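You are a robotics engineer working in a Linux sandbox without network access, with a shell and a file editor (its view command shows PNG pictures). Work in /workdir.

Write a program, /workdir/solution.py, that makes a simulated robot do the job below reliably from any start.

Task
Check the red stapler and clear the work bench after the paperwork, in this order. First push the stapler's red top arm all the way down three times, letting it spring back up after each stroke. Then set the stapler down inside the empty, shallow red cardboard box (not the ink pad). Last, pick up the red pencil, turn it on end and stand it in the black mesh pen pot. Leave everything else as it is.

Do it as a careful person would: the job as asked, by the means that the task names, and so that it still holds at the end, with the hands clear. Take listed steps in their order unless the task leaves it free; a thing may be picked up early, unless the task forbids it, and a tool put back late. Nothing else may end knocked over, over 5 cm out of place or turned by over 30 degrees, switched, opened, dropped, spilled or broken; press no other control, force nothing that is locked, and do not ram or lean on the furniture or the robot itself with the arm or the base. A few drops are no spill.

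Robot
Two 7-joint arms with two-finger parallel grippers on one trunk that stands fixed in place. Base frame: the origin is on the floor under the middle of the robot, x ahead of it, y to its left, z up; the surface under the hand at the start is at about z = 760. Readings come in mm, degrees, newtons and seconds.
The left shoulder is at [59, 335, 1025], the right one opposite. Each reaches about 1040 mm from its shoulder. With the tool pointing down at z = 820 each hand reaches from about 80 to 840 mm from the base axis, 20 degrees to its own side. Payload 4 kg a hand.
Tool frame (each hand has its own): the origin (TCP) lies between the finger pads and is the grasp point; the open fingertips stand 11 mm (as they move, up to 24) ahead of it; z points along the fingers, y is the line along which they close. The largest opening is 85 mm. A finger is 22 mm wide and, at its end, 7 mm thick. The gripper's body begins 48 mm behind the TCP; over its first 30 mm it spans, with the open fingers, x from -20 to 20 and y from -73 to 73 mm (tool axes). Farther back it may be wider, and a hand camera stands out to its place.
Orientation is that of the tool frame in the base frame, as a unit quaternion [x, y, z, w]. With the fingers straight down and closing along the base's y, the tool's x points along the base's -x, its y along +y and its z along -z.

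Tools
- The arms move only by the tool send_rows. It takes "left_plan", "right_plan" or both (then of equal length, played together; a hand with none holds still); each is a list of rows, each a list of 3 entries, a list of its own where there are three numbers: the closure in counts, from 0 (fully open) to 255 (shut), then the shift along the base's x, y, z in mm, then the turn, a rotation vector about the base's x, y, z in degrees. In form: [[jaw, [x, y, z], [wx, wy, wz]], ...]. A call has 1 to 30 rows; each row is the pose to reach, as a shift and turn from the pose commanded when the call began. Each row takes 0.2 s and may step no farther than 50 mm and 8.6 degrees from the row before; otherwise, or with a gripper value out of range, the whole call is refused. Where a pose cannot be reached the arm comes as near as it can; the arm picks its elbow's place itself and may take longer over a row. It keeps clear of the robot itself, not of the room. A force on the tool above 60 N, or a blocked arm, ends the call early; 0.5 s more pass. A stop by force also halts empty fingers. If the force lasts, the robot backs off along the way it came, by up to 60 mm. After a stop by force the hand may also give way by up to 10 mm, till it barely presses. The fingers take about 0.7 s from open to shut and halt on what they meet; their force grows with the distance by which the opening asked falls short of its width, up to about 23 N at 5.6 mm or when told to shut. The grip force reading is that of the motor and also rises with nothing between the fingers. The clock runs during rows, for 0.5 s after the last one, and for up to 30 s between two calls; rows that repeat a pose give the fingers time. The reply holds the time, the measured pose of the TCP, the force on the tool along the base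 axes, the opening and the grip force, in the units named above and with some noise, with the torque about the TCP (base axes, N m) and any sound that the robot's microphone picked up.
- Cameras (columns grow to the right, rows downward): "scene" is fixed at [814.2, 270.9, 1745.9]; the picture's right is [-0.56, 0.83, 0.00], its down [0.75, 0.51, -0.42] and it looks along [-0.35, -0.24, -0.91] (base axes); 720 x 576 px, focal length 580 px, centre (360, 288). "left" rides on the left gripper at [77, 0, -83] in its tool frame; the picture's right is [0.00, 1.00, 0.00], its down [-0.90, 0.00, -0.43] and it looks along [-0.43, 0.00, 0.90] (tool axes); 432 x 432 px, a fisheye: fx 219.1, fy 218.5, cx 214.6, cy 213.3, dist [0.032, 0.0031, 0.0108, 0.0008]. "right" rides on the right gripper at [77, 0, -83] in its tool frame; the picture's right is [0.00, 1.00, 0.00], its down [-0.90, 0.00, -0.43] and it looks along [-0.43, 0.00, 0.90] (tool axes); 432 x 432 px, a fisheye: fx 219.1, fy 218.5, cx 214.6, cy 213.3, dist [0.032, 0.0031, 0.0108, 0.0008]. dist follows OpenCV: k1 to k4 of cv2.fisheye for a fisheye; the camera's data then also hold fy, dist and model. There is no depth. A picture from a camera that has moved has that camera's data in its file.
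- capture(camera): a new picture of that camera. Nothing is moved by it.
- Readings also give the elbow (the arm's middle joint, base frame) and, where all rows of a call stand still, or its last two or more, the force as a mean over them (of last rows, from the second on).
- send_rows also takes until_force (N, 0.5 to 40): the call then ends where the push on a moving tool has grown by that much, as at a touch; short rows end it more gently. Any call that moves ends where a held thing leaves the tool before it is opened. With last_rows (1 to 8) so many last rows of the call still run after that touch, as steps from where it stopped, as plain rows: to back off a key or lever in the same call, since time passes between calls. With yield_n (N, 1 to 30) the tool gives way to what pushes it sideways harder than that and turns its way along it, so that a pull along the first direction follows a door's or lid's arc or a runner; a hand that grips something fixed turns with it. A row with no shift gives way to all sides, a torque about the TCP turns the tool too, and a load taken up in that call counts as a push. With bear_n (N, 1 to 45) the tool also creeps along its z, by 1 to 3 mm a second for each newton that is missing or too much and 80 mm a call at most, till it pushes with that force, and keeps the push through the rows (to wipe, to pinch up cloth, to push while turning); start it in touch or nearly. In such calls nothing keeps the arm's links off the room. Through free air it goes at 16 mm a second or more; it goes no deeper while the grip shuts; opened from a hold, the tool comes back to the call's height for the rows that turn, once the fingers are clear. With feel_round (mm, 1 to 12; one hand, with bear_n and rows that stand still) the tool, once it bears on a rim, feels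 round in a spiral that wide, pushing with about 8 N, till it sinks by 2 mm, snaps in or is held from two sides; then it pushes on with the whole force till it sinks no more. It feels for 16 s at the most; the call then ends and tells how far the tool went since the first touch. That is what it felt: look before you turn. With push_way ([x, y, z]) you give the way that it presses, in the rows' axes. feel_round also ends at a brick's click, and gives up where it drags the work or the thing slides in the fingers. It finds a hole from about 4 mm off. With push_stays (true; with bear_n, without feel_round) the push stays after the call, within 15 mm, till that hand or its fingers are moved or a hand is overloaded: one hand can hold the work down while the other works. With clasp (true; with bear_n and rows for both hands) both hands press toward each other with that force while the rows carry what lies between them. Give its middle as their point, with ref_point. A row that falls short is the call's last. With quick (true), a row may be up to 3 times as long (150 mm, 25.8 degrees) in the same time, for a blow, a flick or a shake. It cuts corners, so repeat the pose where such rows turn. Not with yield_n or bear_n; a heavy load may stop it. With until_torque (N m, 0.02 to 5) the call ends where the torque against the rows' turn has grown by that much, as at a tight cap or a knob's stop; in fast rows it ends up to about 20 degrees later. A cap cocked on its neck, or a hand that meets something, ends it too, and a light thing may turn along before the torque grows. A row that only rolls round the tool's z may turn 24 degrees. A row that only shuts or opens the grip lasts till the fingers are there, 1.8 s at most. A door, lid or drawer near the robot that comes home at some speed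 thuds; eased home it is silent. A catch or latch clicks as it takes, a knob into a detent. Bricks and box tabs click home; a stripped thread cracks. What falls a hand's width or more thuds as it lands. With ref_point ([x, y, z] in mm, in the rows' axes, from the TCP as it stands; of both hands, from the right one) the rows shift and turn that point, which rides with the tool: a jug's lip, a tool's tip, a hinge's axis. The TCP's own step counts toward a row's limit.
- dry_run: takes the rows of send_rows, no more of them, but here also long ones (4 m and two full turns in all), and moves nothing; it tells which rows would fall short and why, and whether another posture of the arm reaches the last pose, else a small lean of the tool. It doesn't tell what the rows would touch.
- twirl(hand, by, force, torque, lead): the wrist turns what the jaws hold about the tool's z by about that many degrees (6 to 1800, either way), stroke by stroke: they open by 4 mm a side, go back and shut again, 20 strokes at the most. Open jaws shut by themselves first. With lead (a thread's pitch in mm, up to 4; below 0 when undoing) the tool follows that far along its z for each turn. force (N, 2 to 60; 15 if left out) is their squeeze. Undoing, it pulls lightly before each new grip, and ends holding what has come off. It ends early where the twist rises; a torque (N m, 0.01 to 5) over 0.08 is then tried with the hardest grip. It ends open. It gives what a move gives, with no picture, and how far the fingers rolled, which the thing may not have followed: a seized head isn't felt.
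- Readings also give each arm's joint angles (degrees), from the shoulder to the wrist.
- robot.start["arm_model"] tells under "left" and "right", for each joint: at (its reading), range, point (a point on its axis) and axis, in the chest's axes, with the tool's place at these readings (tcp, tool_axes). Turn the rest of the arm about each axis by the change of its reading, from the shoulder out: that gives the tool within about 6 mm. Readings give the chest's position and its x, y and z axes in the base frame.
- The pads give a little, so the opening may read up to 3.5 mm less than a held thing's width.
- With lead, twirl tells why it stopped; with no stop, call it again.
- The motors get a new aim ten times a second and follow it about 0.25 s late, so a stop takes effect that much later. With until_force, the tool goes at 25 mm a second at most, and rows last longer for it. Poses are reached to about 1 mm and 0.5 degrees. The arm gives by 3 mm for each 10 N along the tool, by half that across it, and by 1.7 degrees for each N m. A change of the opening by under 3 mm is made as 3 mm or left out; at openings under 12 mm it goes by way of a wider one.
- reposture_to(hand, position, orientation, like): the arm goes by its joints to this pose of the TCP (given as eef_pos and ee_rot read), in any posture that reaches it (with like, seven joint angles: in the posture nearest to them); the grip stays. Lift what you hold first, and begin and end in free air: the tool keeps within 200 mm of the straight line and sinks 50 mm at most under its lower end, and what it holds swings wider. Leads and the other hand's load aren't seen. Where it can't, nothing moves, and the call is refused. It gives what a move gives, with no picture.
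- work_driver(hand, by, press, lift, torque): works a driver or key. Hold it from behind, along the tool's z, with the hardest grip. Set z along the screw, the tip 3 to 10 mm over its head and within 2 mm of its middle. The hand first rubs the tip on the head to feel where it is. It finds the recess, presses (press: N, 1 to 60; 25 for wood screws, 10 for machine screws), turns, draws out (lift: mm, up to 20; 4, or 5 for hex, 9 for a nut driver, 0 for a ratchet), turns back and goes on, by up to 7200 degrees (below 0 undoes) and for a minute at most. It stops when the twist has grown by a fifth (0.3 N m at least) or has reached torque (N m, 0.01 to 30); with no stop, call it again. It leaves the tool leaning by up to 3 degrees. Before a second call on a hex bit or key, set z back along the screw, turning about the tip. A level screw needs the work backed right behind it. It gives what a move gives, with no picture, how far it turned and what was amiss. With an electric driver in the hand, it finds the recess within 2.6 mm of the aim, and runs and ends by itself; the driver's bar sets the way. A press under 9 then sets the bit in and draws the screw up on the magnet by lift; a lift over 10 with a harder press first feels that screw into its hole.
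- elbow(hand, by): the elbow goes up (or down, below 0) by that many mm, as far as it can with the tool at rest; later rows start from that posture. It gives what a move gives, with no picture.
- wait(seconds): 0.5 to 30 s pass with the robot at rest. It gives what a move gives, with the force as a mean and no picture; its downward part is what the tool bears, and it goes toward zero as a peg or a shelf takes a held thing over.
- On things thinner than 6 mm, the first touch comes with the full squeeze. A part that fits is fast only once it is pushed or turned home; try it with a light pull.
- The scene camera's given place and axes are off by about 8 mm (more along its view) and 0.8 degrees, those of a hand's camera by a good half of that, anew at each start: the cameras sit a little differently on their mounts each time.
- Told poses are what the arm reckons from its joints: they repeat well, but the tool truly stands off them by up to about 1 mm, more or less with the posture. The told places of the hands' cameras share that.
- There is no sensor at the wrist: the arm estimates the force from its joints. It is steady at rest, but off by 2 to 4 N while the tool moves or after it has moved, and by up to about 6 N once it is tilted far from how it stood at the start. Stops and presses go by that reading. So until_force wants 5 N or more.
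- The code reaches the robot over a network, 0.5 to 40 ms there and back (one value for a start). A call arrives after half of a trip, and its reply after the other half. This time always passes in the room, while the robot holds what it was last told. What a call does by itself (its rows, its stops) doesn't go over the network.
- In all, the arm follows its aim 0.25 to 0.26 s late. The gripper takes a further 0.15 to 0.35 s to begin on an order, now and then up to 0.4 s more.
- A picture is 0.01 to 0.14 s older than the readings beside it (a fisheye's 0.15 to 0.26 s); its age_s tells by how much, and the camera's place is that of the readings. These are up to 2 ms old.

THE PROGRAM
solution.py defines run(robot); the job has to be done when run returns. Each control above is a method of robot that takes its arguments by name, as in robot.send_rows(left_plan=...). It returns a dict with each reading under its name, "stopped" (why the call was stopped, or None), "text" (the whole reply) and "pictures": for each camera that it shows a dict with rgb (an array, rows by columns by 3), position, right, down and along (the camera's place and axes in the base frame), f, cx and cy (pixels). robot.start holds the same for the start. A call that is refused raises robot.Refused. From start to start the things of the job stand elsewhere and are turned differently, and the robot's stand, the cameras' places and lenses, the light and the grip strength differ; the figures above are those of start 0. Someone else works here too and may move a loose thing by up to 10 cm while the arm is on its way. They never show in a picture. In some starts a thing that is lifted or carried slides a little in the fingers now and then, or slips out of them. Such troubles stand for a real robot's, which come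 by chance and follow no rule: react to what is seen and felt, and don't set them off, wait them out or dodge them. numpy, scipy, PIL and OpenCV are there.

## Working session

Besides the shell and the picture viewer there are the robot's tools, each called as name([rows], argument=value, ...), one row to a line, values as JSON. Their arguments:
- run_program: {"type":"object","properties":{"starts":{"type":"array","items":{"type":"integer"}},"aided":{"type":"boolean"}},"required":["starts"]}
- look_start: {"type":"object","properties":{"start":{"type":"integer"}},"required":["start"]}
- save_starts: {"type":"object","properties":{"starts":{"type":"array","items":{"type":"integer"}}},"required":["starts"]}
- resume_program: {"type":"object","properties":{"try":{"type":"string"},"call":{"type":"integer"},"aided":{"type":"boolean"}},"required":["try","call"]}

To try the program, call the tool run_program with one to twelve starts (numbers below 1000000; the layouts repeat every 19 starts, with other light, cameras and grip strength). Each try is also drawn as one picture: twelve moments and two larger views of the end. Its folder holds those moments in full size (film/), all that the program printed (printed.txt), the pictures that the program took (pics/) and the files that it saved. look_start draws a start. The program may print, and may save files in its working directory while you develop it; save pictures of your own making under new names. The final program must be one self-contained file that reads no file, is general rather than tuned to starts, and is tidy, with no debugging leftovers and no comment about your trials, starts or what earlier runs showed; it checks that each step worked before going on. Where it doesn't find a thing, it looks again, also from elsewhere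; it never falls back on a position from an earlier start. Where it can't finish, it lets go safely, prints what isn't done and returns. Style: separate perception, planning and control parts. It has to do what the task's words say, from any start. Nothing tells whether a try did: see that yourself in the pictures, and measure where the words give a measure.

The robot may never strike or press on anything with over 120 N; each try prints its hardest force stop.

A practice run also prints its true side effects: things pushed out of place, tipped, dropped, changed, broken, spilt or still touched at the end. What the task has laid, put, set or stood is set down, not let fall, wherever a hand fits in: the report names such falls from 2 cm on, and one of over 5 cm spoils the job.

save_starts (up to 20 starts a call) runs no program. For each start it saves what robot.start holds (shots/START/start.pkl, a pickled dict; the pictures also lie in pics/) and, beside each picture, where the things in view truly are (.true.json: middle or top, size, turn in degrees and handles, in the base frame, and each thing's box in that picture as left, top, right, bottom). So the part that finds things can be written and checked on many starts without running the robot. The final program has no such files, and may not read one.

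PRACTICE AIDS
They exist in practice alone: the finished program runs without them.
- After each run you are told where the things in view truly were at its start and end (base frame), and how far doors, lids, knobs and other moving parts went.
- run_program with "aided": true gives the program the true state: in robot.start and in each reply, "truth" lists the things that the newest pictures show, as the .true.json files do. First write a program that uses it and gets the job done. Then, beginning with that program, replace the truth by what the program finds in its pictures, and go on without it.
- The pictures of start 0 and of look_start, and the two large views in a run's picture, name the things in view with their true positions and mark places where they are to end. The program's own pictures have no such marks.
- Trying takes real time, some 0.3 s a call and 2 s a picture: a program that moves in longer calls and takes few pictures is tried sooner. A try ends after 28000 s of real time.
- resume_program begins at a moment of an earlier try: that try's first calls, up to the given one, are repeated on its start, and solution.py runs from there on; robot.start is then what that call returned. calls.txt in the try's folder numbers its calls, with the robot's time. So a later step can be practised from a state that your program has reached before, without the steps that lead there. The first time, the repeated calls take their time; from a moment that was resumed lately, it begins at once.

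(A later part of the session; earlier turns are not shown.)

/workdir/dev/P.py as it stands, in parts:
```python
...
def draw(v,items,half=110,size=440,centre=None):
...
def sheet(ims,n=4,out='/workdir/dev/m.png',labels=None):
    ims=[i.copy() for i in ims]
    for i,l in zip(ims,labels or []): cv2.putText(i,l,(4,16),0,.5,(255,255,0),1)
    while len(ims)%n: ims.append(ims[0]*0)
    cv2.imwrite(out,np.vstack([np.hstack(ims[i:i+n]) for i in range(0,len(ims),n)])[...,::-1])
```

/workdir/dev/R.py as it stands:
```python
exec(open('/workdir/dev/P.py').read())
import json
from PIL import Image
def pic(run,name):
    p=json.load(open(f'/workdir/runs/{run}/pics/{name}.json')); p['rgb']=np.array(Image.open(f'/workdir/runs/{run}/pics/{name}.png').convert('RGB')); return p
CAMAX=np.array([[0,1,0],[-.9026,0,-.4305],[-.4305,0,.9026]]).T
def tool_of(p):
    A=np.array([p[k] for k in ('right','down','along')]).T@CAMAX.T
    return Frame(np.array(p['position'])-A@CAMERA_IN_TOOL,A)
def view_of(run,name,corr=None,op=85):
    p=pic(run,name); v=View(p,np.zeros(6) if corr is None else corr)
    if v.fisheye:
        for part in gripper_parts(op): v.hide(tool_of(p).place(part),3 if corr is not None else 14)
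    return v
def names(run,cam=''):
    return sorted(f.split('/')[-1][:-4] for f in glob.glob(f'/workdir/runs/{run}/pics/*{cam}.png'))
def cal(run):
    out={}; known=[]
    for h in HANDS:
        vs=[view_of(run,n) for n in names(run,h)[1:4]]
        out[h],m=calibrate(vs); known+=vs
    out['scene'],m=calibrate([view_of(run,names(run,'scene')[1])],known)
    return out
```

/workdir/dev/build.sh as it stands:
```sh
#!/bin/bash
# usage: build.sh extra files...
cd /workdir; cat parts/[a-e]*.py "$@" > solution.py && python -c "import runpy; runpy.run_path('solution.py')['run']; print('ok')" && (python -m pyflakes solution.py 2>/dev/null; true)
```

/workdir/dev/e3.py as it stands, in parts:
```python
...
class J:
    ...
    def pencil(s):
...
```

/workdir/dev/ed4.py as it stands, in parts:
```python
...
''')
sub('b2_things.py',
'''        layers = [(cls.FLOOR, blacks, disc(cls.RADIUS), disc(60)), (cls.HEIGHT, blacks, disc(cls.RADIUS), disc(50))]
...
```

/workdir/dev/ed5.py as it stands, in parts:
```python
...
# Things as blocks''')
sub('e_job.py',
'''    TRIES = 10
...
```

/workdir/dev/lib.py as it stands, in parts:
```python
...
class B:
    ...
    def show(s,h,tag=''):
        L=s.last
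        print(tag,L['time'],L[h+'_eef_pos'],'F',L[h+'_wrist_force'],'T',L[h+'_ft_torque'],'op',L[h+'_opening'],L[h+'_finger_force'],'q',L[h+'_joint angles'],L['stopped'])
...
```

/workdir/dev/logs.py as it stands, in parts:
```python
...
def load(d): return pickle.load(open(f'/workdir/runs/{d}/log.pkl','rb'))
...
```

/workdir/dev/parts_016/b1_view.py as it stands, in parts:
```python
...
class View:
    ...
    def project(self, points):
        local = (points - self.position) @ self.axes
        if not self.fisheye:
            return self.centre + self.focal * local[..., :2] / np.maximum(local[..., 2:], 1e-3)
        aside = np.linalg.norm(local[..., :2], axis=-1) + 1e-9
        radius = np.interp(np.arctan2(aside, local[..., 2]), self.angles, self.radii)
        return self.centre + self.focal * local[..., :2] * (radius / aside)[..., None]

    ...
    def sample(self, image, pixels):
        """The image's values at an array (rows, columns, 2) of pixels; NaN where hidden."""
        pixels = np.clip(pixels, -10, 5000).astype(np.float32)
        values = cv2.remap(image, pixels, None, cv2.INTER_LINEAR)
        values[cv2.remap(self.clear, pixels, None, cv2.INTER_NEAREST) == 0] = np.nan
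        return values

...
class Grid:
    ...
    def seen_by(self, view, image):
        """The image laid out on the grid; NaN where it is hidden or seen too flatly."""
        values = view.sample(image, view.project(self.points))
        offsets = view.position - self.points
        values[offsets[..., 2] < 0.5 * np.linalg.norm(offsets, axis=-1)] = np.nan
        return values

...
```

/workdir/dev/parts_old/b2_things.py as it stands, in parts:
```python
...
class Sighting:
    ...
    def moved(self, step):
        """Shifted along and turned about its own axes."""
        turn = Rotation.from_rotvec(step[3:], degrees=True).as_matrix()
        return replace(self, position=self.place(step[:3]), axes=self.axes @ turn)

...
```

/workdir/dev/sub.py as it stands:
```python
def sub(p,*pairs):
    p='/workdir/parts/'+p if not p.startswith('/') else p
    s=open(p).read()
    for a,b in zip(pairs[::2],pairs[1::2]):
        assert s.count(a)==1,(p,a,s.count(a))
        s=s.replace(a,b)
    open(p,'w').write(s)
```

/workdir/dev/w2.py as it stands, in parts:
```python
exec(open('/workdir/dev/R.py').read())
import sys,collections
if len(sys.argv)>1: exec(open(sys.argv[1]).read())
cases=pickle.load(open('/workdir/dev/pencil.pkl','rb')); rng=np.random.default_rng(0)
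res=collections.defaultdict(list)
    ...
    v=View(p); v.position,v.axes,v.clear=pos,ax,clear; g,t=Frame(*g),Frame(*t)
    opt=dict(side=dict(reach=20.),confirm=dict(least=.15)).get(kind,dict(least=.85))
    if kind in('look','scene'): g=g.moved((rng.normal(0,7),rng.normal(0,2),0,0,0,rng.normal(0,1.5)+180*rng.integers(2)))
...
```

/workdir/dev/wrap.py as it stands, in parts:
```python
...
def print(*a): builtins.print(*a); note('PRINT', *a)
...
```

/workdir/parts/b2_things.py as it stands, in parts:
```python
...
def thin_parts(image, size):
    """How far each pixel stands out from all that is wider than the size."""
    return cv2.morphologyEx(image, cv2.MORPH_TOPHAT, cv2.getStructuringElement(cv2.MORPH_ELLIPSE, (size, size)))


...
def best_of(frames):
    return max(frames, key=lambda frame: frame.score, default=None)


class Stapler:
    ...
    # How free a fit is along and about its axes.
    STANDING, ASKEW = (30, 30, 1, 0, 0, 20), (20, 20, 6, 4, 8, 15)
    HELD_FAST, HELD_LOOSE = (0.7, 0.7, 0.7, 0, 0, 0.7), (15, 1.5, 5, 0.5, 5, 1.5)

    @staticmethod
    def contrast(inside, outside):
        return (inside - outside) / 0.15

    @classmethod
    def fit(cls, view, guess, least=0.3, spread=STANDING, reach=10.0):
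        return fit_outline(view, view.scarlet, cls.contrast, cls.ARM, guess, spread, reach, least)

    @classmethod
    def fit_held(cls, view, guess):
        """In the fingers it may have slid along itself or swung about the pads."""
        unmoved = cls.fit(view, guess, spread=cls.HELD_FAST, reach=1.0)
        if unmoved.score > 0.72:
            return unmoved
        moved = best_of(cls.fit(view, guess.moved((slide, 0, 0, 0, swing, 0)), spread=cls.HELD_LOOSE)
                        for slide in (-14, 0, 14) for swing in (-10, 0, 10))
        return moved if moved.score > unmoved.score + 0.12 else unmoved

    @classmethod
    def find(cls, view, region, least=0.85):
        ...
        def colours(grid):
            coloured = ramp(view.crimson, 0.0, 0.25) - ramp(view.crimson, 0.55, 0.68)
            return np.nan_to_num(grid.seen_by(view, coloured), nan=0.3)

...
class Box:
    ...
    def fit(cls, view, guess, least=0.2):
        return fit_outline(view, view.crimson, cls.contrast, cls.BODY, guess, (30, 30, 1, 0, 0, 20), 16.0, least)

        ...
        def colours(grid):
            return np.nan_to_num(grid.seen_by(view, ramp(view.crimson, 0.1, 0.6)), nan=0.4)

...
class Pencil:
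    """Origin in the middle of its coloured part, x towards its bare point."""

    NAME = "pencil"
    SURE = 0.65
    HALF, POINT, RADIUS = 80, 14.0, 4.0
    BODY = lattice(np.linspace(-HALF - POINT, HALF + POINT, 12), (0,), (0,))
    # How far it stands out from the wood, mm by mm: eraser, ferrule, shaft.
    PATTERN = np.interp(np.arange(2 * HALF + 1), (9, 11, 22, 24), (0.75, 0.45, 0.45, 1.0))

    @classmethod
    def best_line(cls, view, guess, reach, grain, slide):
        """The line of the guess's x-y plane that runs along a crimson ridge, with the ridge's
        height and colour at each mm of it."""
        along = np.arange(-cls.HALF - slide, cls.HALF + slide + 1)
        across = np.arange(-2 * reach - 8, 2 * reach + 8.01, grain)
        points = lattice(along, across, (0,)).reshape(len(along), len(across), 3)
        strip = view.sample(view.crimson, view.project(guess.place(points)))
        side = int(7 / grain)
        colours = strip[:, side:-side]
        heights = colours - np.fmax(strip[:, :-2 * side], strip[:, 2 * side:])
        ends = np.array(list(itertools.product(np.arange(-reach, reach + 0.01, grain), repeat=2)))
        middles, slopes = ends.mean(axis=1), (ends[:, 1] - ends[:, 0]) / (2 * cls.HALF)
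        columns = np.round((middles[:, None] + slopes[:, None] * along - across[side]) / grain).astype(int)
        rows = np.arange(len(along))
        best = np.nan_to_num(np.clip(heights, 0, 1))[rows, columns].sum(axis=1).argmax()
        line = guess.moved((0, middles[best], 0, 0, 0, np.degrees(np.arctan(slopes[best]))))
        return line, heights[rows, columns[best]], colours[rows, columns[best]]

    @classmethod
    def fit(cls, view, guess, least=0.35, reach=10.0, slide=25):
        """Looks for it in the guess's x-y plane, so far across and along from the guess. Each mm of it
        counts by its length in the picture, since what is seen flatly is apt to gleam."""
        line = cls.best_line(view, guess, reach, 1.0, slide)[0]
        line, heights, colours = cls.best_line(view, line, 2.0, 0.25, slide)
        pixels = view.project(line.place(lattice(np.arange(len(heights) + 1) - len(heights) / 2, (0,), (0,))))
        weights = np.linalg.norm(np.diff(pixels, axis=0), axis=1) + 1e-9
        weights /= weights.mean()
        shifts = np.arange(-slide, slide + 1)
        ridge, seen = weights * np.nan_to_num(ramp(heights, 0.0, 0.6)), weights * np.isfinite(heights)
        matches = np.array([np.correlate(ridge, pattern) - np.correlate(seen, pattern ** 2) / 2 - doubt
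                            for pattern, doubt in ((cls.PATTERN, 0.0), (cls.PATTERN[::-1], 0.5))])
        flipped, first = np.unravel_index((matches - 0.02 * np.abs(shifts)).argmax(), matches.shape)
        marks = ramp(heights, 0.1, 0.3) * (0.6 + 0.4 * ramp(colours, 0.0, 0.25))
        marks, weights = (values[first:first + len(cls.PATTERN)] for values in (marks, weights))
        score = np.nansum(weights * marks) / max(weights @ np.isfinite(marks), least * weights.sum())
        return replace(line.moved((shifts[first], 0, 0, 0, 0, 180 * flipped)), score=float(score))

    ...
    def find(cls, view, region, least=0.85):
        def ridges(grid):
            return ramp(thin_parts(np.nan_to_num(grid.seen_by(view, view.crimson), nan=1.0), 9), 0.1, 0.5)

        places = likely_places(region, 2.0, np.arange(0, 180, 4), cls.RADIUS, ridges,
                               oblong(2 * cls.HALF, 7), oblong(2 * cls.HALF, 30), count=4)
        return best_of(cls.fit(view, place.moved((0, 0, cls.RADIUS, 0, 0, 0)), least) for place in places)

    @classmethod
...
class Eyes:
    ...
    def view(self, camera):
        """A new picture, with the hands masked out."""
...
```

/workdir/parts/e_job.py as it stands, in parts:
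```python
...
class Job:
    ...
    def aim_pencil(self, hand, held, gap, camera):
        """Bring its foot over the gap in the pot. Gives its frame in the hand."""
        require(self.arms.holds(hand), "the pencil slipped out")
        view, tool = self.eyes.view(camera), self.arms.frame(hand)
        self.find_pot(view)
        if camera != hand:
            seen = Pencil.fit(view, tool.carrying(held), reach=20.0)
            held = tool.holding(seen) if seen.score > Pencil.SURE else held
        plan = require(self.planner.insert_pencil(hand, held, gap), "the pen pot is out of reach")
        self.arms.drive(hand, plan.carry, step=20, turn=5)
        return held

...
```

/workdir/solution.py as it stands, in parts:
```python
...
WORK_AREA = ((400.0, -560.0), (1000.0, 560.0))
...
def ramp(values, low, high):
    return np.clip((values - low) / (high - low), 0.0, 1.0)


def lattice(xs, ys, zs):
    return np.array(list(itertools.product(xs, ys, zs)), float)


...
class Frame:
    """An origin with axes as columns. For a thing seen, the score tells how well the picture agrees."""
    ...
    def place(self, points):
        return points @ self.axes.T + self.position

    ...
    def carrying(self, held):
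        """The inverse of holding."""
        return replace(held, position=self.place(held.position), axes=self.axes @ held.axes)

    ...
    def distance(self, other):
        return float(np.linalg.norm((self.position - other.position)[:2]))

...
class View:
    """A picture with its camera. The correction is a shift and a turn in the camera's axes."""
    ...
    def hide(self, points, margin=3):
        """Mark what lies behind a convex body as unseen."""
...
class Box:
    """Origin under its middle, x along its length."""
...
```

View /workdir/dev/m.png

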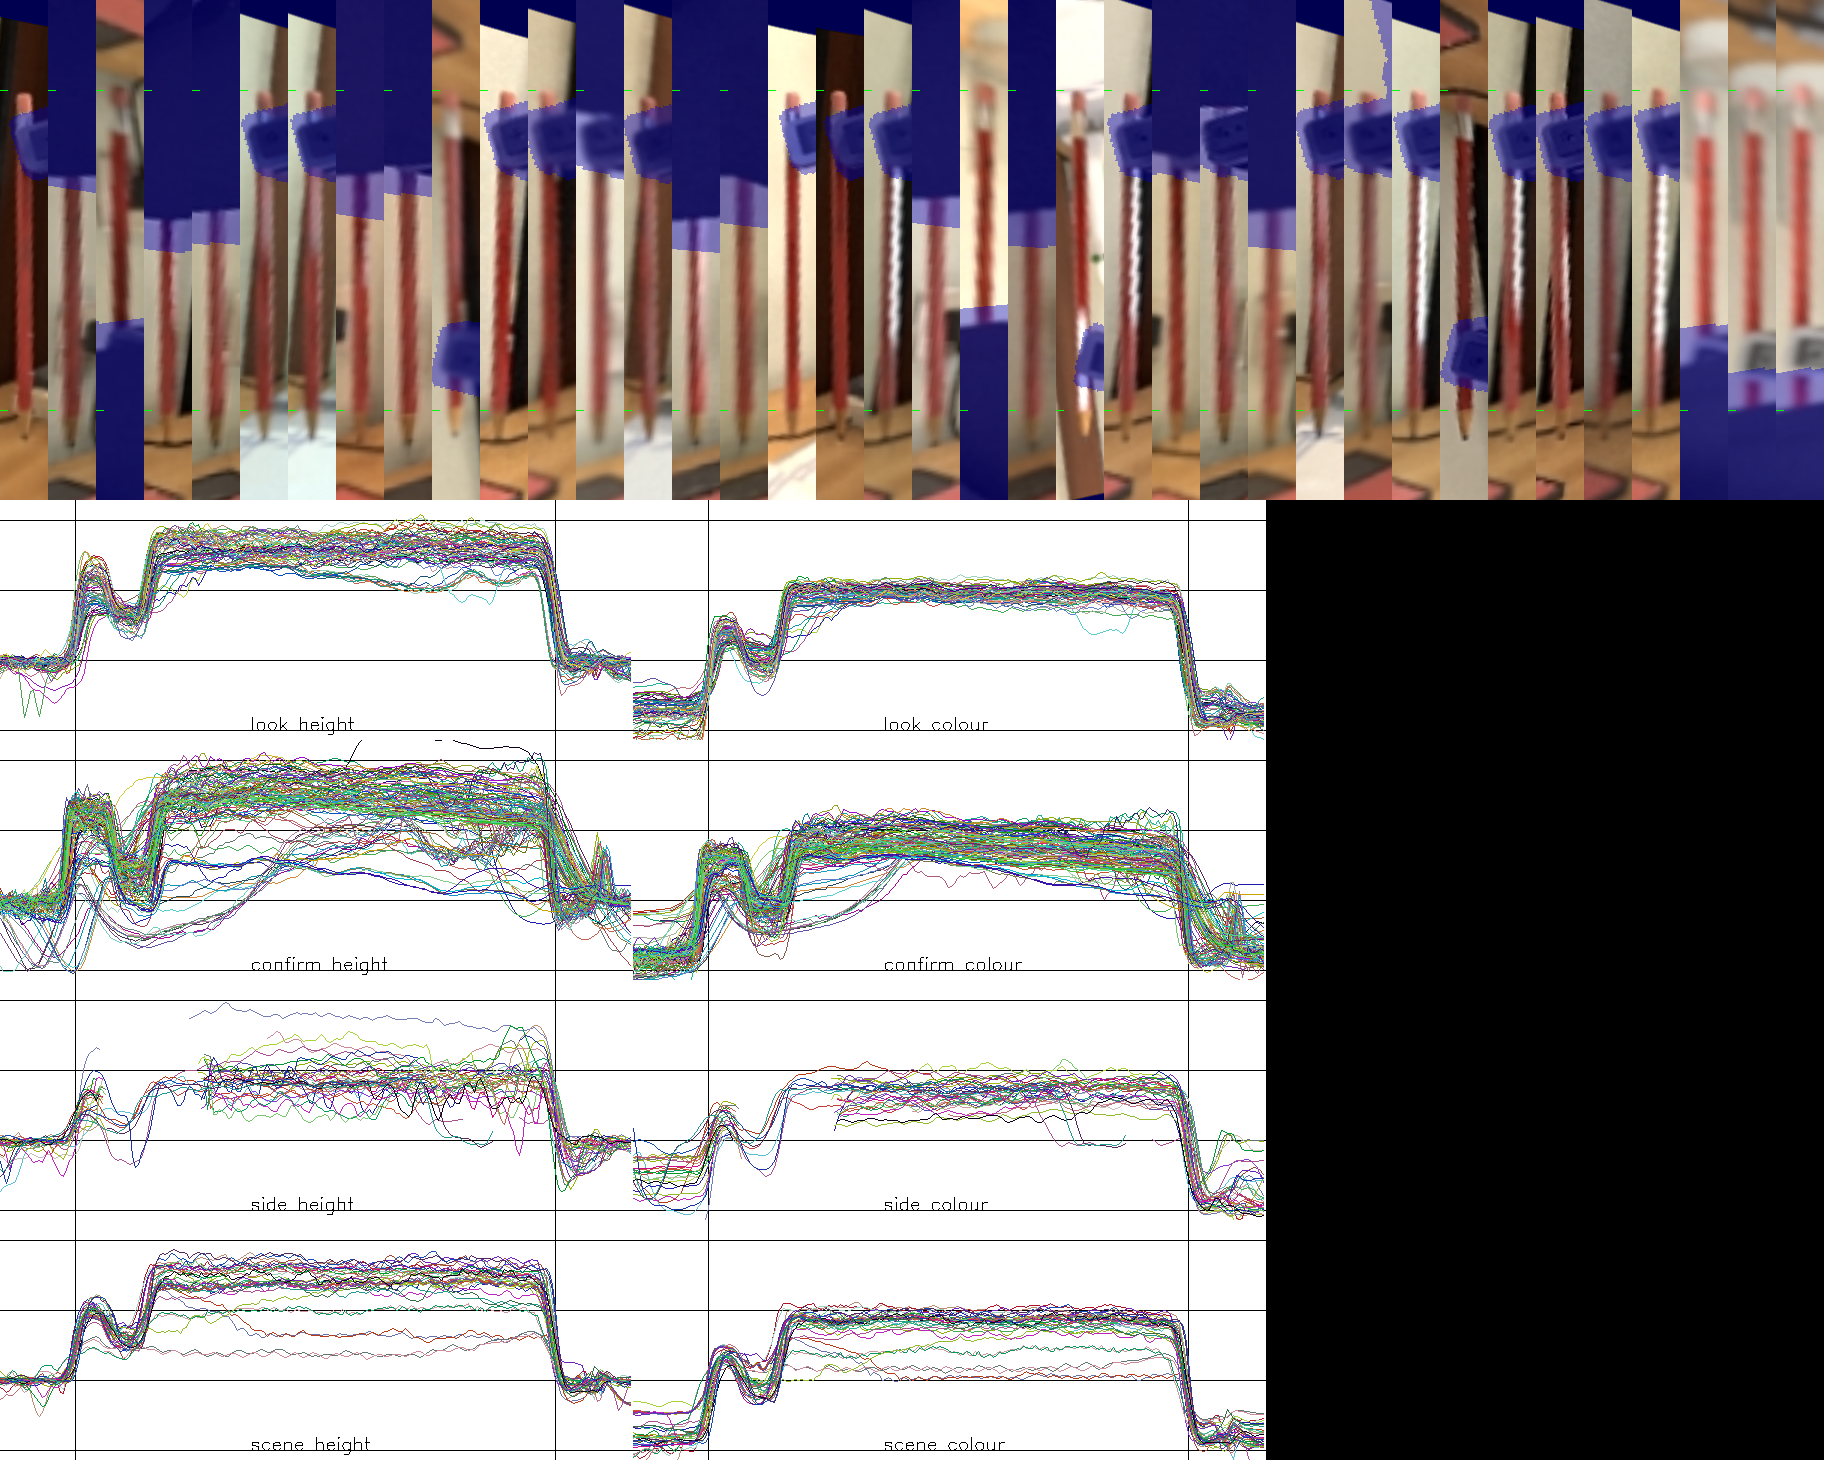

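```bash
cd /workdir && cp -r parts dev/parts_017 && cp solution.py dev/solution_017.py && cat > dev/w4.py <<'E'
# false finds: the pencil masked out
exec(open('/workdir/dev/R.py').read())
cases=pickle.load(open('/workdir/dev/pencil.pkl','rb')); out=[]; pos_=[]
for kind,run,p,pos,ax,clear,g,t in cases:
    if kind not in('look','scene'): continue
    v=View(p); v.position,v.axes,v.clear=pos,ax,clear.copy(); t=Frame(*t)
    region=WORK_AREA if kind=='scene' else (t.position[:2]-260,t.position[:2]+260)
    for K in (Stapler,Box):
        f=K.find(v,WORK_AREA) if K is Box else None
        if f and f.score>.55: v.hide(f.place(lattice((-85,85),(-56,56),(0,62))))
    s=Pencil.find(v,region); pos_.append((round(s.score*(s.distance(t)<8),2) if s else 0,kind,run))
    v.hide(t.place(lattice((-100,100),(-10,10),(-4,4))))
    s=Pencil.find(v,region); out.append((round(s.score,2) if s else 0,kind,run,s and s.position[:2].round().tolist()))
print('found',sorted(pos_)[:6]); print('false',sorted(out,key=lambda a:a[0])[-6:])
E
python dev/w4.py
cd dev && python - <<'E'
from sub import sub
sub('b2_things.py','''    BODY = lattice(np.linspace(-HALF - POINT, HALF + POINT, 12), (0,), (0,))
    # How far it stands out from the wood, mm by mm: eraser, ferrule, shaft.
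''','''    BODY = lattice(np.linspace(-HALF - POINT, HALF + POINT, 12), (0,), (0,))
    CRIMSON = 0.45
    # How far it stands out from its background, mm by mm: eraser, ferrule, shaft.
''',
'''        """The line of the guess's x-y plane that runs along a crimson ridge, with the ridge's
        height and colour at each mm of it."""''','''        """The line of the guess's x-y plane that runs along a crimson ridge, with the ridge's
        height and colour at each mm of it. The height is a share of what the shaft would show."""''',
'''        return line, heights[rows, columns[best]], colours[rows, columns[best]]
''','''        heights, colours = heights[rows, columns[best]], colours[rows, columns[best]]
        return line, heights / np.maximum(cls.CRIMSON - (colours - heights), 0.4), colours
''',
'''least=0.35, reach=10.0, slide=25):''','''least=0.35, reach=10.0, slide=25, flip_cost=0.5):''',
'''ramp(heights, 0.0, 0.6))''','''ramp(heights, 0.0, 0.7))''',
'''np.correlate(seen, pattern ** 2) / 2 - doubt
                            for pattern, doubt in ((cls.PATTERN, 0.0), (cls.PATTERN[::-1], 0.5))])''','''np.correlate(seen, pattern ** 2) / 2 - cost
                            for pattern, cost in ((cls.PATTERN, 0.0), (cls.PATTERN[::-1], flip_cost))])''',
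'''marks = ramp(heights, 0.1, 0.3) *''','''marks = ramp(heights, 0.12, 0.35) *''',
'''    @classmethod
    def find(cls, view, region, least=0.85):
        def ridges(grid):''','''    @classmethod
    def fit_held(cls, view, guess):
        """In the fingers it may have slid or swung, but its ends stay as they were."""
        return cls.fit(view, guess, reach=20.0, flip_cost=np.inf)

    @classmethod
    def find(cls, view, region, least=0.85):
        def ridges(grid):''')
sub('e_job.py','Pencil.fit(view, tool.carrying(held), reach=20.0)','Pencil.fit_held(view, tool.carrying(held))')
E
cd /workdir; sed -i 's/side=dict(reach=20.)/side=dict(reach=20.,flip_cost=np.inf)/' dev/w2.py; python dev/w2.py; python dev/w4.py
```

```text
found [(0.0, 'scene', '013_start23'), (0.0, 'scene', '013_start23'), (0.66, 'scene', '011_start16'), (0.68, 'scene', '011_start16'), (0.82, 'scene', '014_start33'), (0.83, 'scene', '013_start33')]
false [(0.62, 'scene', '013_start18', [928.0, 240.0]), (0.62, 'scene', '013_start18', [927.0, 240.0]), (0.62, 'scene', '014_start43', [839.0, -546.0]), (0.64, 'look', '013_start26', [791.0, -513.0]), (0.66, 'scene', '014_start40', [789.0, 433.0]), (0.68, 'look', '013_start28', [765.0, -225.0])]
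look 68 along mean 0.0 sd 1.4 flipped [] 
   low [(0.92, '13_23'), (0.92, '13_23'), (0.93, '13_36'), (0.93, '13_34'), (0.93, '13_21'), (0.93, '14_51')] 
   off []
confirm 121 along mean -1.7 sd 1.6 flipped [] 
   low [(0.67, '17_7007:342_right'), (0.69, '17_7007:198_right'), (0.7, '17_7007:166_right'), (0.74, '17_7007:182_right'), (0.74, '17_7007:359_right'), (0.74, '17_7007:213_right')] 
   off []
moved 726 1 [(0.0, (58, 16)), (0.0, (88, 10)), (0.0, (-8, -29)), (0.0, (61, -4)), (0.0, (-86, 6)), (0.0, (-85, -3)), (0.0, (-7, -32)), (0.06, (-39, -19)), (0.09, (40, -31)), (0.35, (37, -52)), (0.43, (18, -14)), (0.71, (35, 2))]
side 38 along mean -0.2 sd 1.1 flipped [] 
   low [(0.71, '13_39'), (0.76, '17_7007:253'), (0.78, '17_7007:245'), (0.83, '14_43'), (0.85, '14_57'), (0.86, '10_9')] 
   off []
scene 39 along mean -0.7 sd 0.9 flipped [] 
   low [(0.67, '11_16'), (0.68, '13_23'), (0.69, '11_16'), (0.71, '13_23'), (0.85, '14_33'), (0.85, '13_33')] 
   off []
found [(0.0, 'scene', '013_start23'), (0.0, 'scene', '013_start23'), (0.67, 'scene', '011_start16'), (0.69, 'scene', '011_start16'), (0.85, 'scene', '014_start33'), (0.86, 'scene', '013_start33')]
false [(0.67, 'scene', '014_start40', [789.0, 451.0]), (0.68, 'look', '010_start15', [717.0, -174.0]), (0.7, 'look', '010_start15', [718.0, -174.0]), (0.74, 'look', '013_start26', [789.0, -498.0]), (0.76, 'look', '010_start7', [788.0, -494.0]), (0.83, 'look', '013_start28', [765.0, -222.0])]
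```

```bash
cd /workdir && cmp solution.py dev/solution_017.py && echo "solution.py = tested version 017"; diff -r dev/parts_017 parts; cat > dev/w5.py <<'E'
exec(open('/workdir/dev/R.py').read())
cases=pickle.load(open('/workdir/dev/pencil.pkl','rb')); ims=[];lab=[]
for kind,run,p,pos,ax,clear,g,t in cases:
    if kind not in('look','scene'): continue
    v=View(p); v.position,v.axes,v.clear=pos,ax,clear.copy(); t=Frame(*t)
    region=WORK_AREA if kind=='scene' else (t.position[:2]-260,t.position[:2]+260)
    f=Box.find(v,WORK_AREA)
    if f and f.score>.55: v.hide(f.place(lattice((-85,85),(-56,56),(0,62))))
    v.hide(t.place(lattice((-100,100),(-10,10),(-4,4))))
    s=Pencil.find(v,region)
    if s and s.score>.63: ims.append(draw(v,[(Pencil,s)],half=70,size=300)); lab.append(f'{run} {kind} {s.score:.2f}')
sheet(ims[:12],6,labels=lab)
E
python dev/w5.py
```

```text
solution.py = tested version 017
diff -r dev/parts_017/b2_things.py parts/b2_things.py
220c220,221
<     # How far it stands out from the wood, mm by mm: eraser, ferrule, shaft.
---
>     CRIMSON = 0.45
>     # How far it stands out from its background, mm by mm: eraser, ferrule, shaft.
226c227
<         height and colour at each mm of it."""
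---
>         height and colour at each mm of it. The height is a share of what the shaft would show."""
240c241,242
<         return line, heights[rows, columns[best]], colours[rows, columns[best]]
---
>         heights, colours = heights[rows, columns[best]], colours[rows, columns[best]]
>         return line, heights / np.maximum(cls.CRIMSON - (colours - heights), 0.4), colours
243c245
<     def fit(cls, view, guess, least=0.35, reach=10.0, slide=25):
---
>     def fit(cls, view, guess, least=0.35, reach=10.0, slide=25, flip_cost=0.5):
252,254c254,256
<         ridge, seen = weights * np.nan_to_num(ramp(heights, 0.0, 0.6)), weights * np.isfinite(heights)
<         matches = np.array([np.correlate(ridge, pattern) - np.correlate(seen, pattern ** 2) / 2 - doubt
<                             for pattern, doubt in ((cls.PATTERN, 0.0), (cls.PATTERN[::-1], 0.5))])
---
>         ridge, seen = weights * np.nan_to_num(ramp(heights, 0.0, 0.7)), weights * np.isfinite(heights)
>         matches = np.array([np.correlate(ridge, pattern) - np.correlate(seen, pattern ** 2) / 2 - cost
>                             for pattern, cost in ((cls.PATTERN, 0.0), (cls.PATTERN[::-1], flip_cost))])
256c258
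<         marks = ramp(heights, 0.1, 0.3) * (0.6 + 0.4 * ramp(colours, 0.0, 0.25))
---
>         marks = ramp(heights, 0.12, 0.35) * (0.6 + 0.4 * ramp(colours, 0.0, 0.25))
259a262,266
> 
>     @classmethod
>     def fit_held(cls, view, guess):
>         """In the fingers it may have slid or swung, but its ends stay as they were."""
>         return cls.fit(view, guess, reach=20.0, flip_cost=np.inf)
diff -r dev/parts_017/e_job.py parts/e_job.py
293c293
<             seen = Pencil.fit(view, tool.carrying(held), reach=20.0)
---
>             seen = Pencil.fit_held(view, tool.carrying(held))
```

View /workdir/dev/m.png

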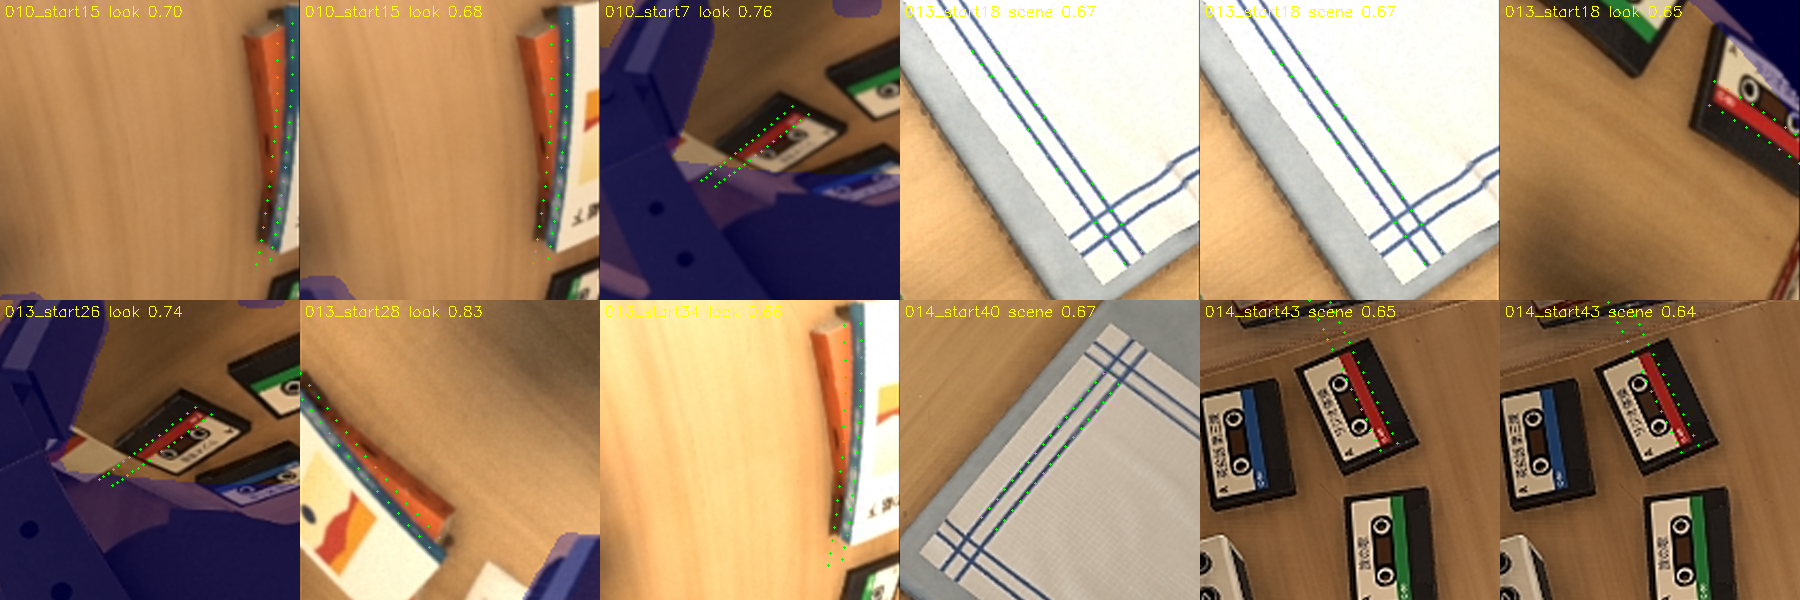

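```bash
cd /workdir/dev && python - <<'E'
from sub import sub
sub('b2_things.py','''    @classmethod
    def find(cls, view, region, least=0.85):
        def ridges(grid):
            return ramp(thin_parts(np.nan_to_num(grid.seen_by(view, view.crimson), nan=1.0), 9), 0.1, 0.5)

''','''    @classmethod
    def find(cls, view, region, least=0.85):
        """Red stripes and edges of other things look like it, but have no bare wood on both sides."""
        def ridges(grid):
            return ramp(thin_parts(np.nan_to_num(grid.seen_by(view, view.crimson), nan=1.0), 9), 0.1, 0.5)

        def weighed(line):
            sides = lattice(np.linspace(-cls.HALF, cls.HALF, 41), (-10, 10), (0,)).reshape(-1, 2, 3)
            wood = ramp(view.sample(view.warmth, view.project(line.place(sides))), -2.0, -1.4)
            return replace(line, score=line.score * (0.75 + 0.25 * np.nan_to_num(wood).min(axis=1).mean()))

''','''        return best_of(cls.fit(view, place.moved((0, 0, cls.RADIUS, 0, 0, 0)), least) for place in places)
''','''        return best_of(weighed(cls.fit(view, place.moved((0, 0, cls.RADIUS, 0, 0, 0)), least)) for place in places)
''')
E
cd /workdir; sed -i 's/sorted(pos_)\[:6\]/sorted(pos_)[:10]/' dev/w4.py; python dev/w4.py; python dev/w2.py | grep -A3 '^confirm\|^side'
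```

```text
found [(np.float32(0.0), 'scene', '013_start23'), (np.float32(0.0), 'scene', '013_start23'), (np.float32(0.67), 'scene', '011_start16'), (np.float32(0.69), 'scene', '011_start16'), (np.float32(0.83), 'scene', '013_start33'), (np.float32(0.83), 'scene', '014_start33'), (np.float32(0.87), 'scene', '014_start42'), (np.float32(0.92), 'look', '013_start23'), (np.float32(0.92), 'look', '013_start23'), (np.float32(0.93), 'look', '010_start4')]
false [(np.float32(0.53), 'look', '010_start15', [718.0, -176.0]), (np.float32(0.53), 'scene', '014_start43', [839.0, -547.0]), (np.float32(0.55), 'look', '010_start9', [869.0, -221.0]), (np.float32(0.6), 'look', '010_start7', [788.0, -494.0]), (np.float32(0.61), 'look', '013_start26', [789.0, -498.0]), (np.float32(0.63), 'look', '013_start28', [765.0, -222.0])]
confirm 121 along mean -1.7 sd 1.6 flipped [] 
   low [(0.67, '17_7007:342_right'), (0.69, '17_7007:198_right'), (0.7, '17_7007:166_right'), (0.74, '17_7007:182_right'), (0.74, '17_7007:359_right'), (0.74, '17_7007:213_right')] 
   off []
moved 726 1 [(0.0, (58, 16)), (0.0, (88, 10)), (0.0, (-8, -29)), (0.0, (61, -4)), (0.0, (-86, 6)), (0.0, (-85, -3)), (0.0, (-7, -32)), (0.06, (-39, -19)), (0.09, (40, -31)), (0.35, (37, -52)), (0.43, (18, -14)), (0.71, (35, 2))]
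side 38 along mean -0.2 sd 1.1 flipped [] 
   low [(0.71, '13_39'), (0.76, '17_7007:253'), (0.78, '17_7007:245'), (0.83, '14_43'), (0.85, '14_57'), (0.86, '10_9')] 
   off []
scene 39 along mean -0.7 sd 0.9 flipped [] 
```

```bash
cd /workdir && dev/build.sh && awk 'length>120' solution.py | wc -l && grep -n "class Pencil" -A82 solution.py | sed -n 1,84p
```

```text
ok
0
567:class Pencil:
568-    """Origin in the middle of its coloured part, x towards its bare point."""
569-
570-    NAME = "pencil"
571-    SURE = 0.65
572-    HALF, POINT, RADIUS = 80, 14.0, 4.0
573-    BODY = lattice(np.linspace(-HALF - POINT, HALF + POINT, 12), (0,), (0,))
574-    CRIMSON = 0.45
575-    # How far it stands out from its background, mm by mm: eraser, ferrule, shaft.
576-    PATTERN = np.interp(np.arange(2 * HALF + 1), (9, 11, 22, 24), (0.75, 0.45, 0.45, 1.0))
577-
578-    @classmethod
579-    def best_line(cls, view, guess, reach, grain, slide):
580-        """The line of the guess's x-y plane that runs along a crimson ridge, with the ridge's
581-        height and colour at each mm of it. The height is a share of what the shaft would show."""
582-        along = np.arange(-cls.HALF - slide, cls.HALF + slide + 1)
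583-        across = np.arange(-2 * reach - 8, 2 * reach + 8.01, grain)
584-        points = lattice(along, across, (0,)).reshape(len(along), len(across), 3)
585-        strip = view.sample(view.crimson, view.project(guess.place(points)))
586-        side = int(7 / grain)
587-        colours = strip[:, side:-side]
588-        heights = colours - np.fmax(strip[:, :-2 * side], strip[:, 2 * side:])
589-        ends = np.array(list(itertools.product(np.arange(-reach, reach + 0.01, grain), repeat=2)))
590-        middles, slopes = ends.mean(axis=1), (ends[:, 1] - ends[:, 0]) / (2 * cls.HALF)
591-        columns = np.round((middles[:, None] + slopes[:, None] * along - across[side]) / grain).astype(int)
592-        rows = np.arange(len(along))
593-        best = np.nan_to_num(np.clip(heights, 0, 1))[rows, columns].sum(axis=1).argmax()
594-        line = guess.moved((0, middles[best], 0, 0, 0, np.degrees(np.arctan(slopes[best]))))
595-        heights, colours = heights[rows, columns[best]], colours[rows, columns[best]]
596-        return line, heights / np.maximum(cls.CRIMSON - (colours - heights), 0.4), colours
597-
598-    @classmethod
599-    def fit(cls, view, guess, least=0.35, reach=10.0, slide=25, flip_cost=0.5):
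600-        """Looks for it in the guess's x-y plane, so far across and along from the guess. Each mm of it
601-        counts by its length in the picture, since what is seen flatly is apt to gleam."""
602-        line = cls.best_line(view, guess, reach, 1.0, slide)[0]
603-        line, heights, colours = cls.best_line(view, line, 2.0, 0.25, slide)
604-        pixels = view.project(line.place(lattice(np.arange(len(heights) + 1) - len(heights) / 2, (0,), (0,))))
605-        weights = np.linalg.norm(np.diff(pixels, axis=0), axis=1) + 1e-9
606-        weights /= weights.mean()
607-        shifts = np.arange(-slide, slide + 1)
608-        ridge, seen = weights * np.nan_to_num(ramp(heights, 0.0, 0.7)), weights * np.isfinite(heights)
609-        matches = np.array([np.correlate(ridge, pattern) - np.correlate(seen, pattern ** 2) / 2 - cost
610-                            for pattern, cost in ((cls.PATTERN, 0.0), (cls.PATTERN[::-1], flip_cost))])
611-        flipped, first = np.unravel_index((matches - 0.02 * np.abs(shifts)).argmax(), matches.shape)
612-        marks = ramp(heights, 0.12, 0.35) * (0.6 + 0.4 * ramp(colours, 0.0, 0.25))
613-        marks, weights = (values[first:first + len(cls.PATTERN)] for values in (marks, weights))
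614-        score = np.nansum(weights * marks) / max(weights @ np.isfinite(marks), least * weights.sum())
615-        return replace(line.moved((shifts[first], 0, 0, 0, 0, 180 * flipped)), score=float(score))
616-
617-    @classmethod
618-    def fit_held(cls, view, guess):
619-        """In the fingers it may have slid or swung, but its ends stay as they were."""
620-        return cls.fit(view, guess, reach=20.0, flip_cost=np.inf)
621-
622-    @classmethod
623-    def find(cls, view, region, least=0.85):
624-        """Red stripes and edges of other things look like it, but have no bare wood on both sides."""
625-        def ridges(grid):
626-            return ramp(thin_parts(np.nan_to_num(grid.seen_by(view, view.crimson), nan=1.0), 9), 0.1, 0.5)
627-
628-        def weighed(line):
629-            sides = lattice(np.linspace(-cls.HALF, cls.HALF, 41), (-10, 10), (0,)).reshape(-1, 2, 3)
630-            wood = ramp(view.sample(view.warmth, view.project(line.place(sides))), -2.0, -1.4)
631-            return replace(line, score=line.score * (0.75 + 0.25 * np.nan_to_num(wood).min(axis=1).mean()))
632-
633-        places = likely_places(region, 2.0, np.arange(0, 180, 4), cls.RADIUS, ridges,
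634-                               oblong(2 * cls.HALF, 7), oblong(2 * cls.HALF, 30), count=4)
635-        return best_of(weighed(cls.fit(view, place.moved((0, 0, cls.RADIUS, 0, 0, 0)), least)) for place in places)
636-
637-    @classmethod
638-    def standing_in(cls, view, pot):
639-        """How well the view shows it leaning on the pot's rim with its foot on the pot's floor."""
640-        feet = lattice(np.arange(-33, 34, 6), np.arange(-33, 34, 6), (Pot.FLOOR,))
641-        feet = feet[np.hypot(feet[:, 0], feet[:, 1]) < 36][:, None]
642-        ways = 34 * heading(np.arange(0, 360, 5.0)) + Pot.HEIGHT * UP - feet
643-        ways /= np.linalg.norm(ways, axis=2, keepdims=True)
644-        points = pot.position + feet[:, :, None] + ways[:, :, None] * np.arange(70, 146, 4.0)[:, None]
645-        redness = view.sample(view.redness, view.project(points.reshape(-1, *points.shape[2:])))
646-        return float(ramp(np.nan_to_num(redness), 0.32, 0.42).mean(axis=1).max())
647-
648-
649-THINGS = (Stapler, Box, Pot, Pencil)
```

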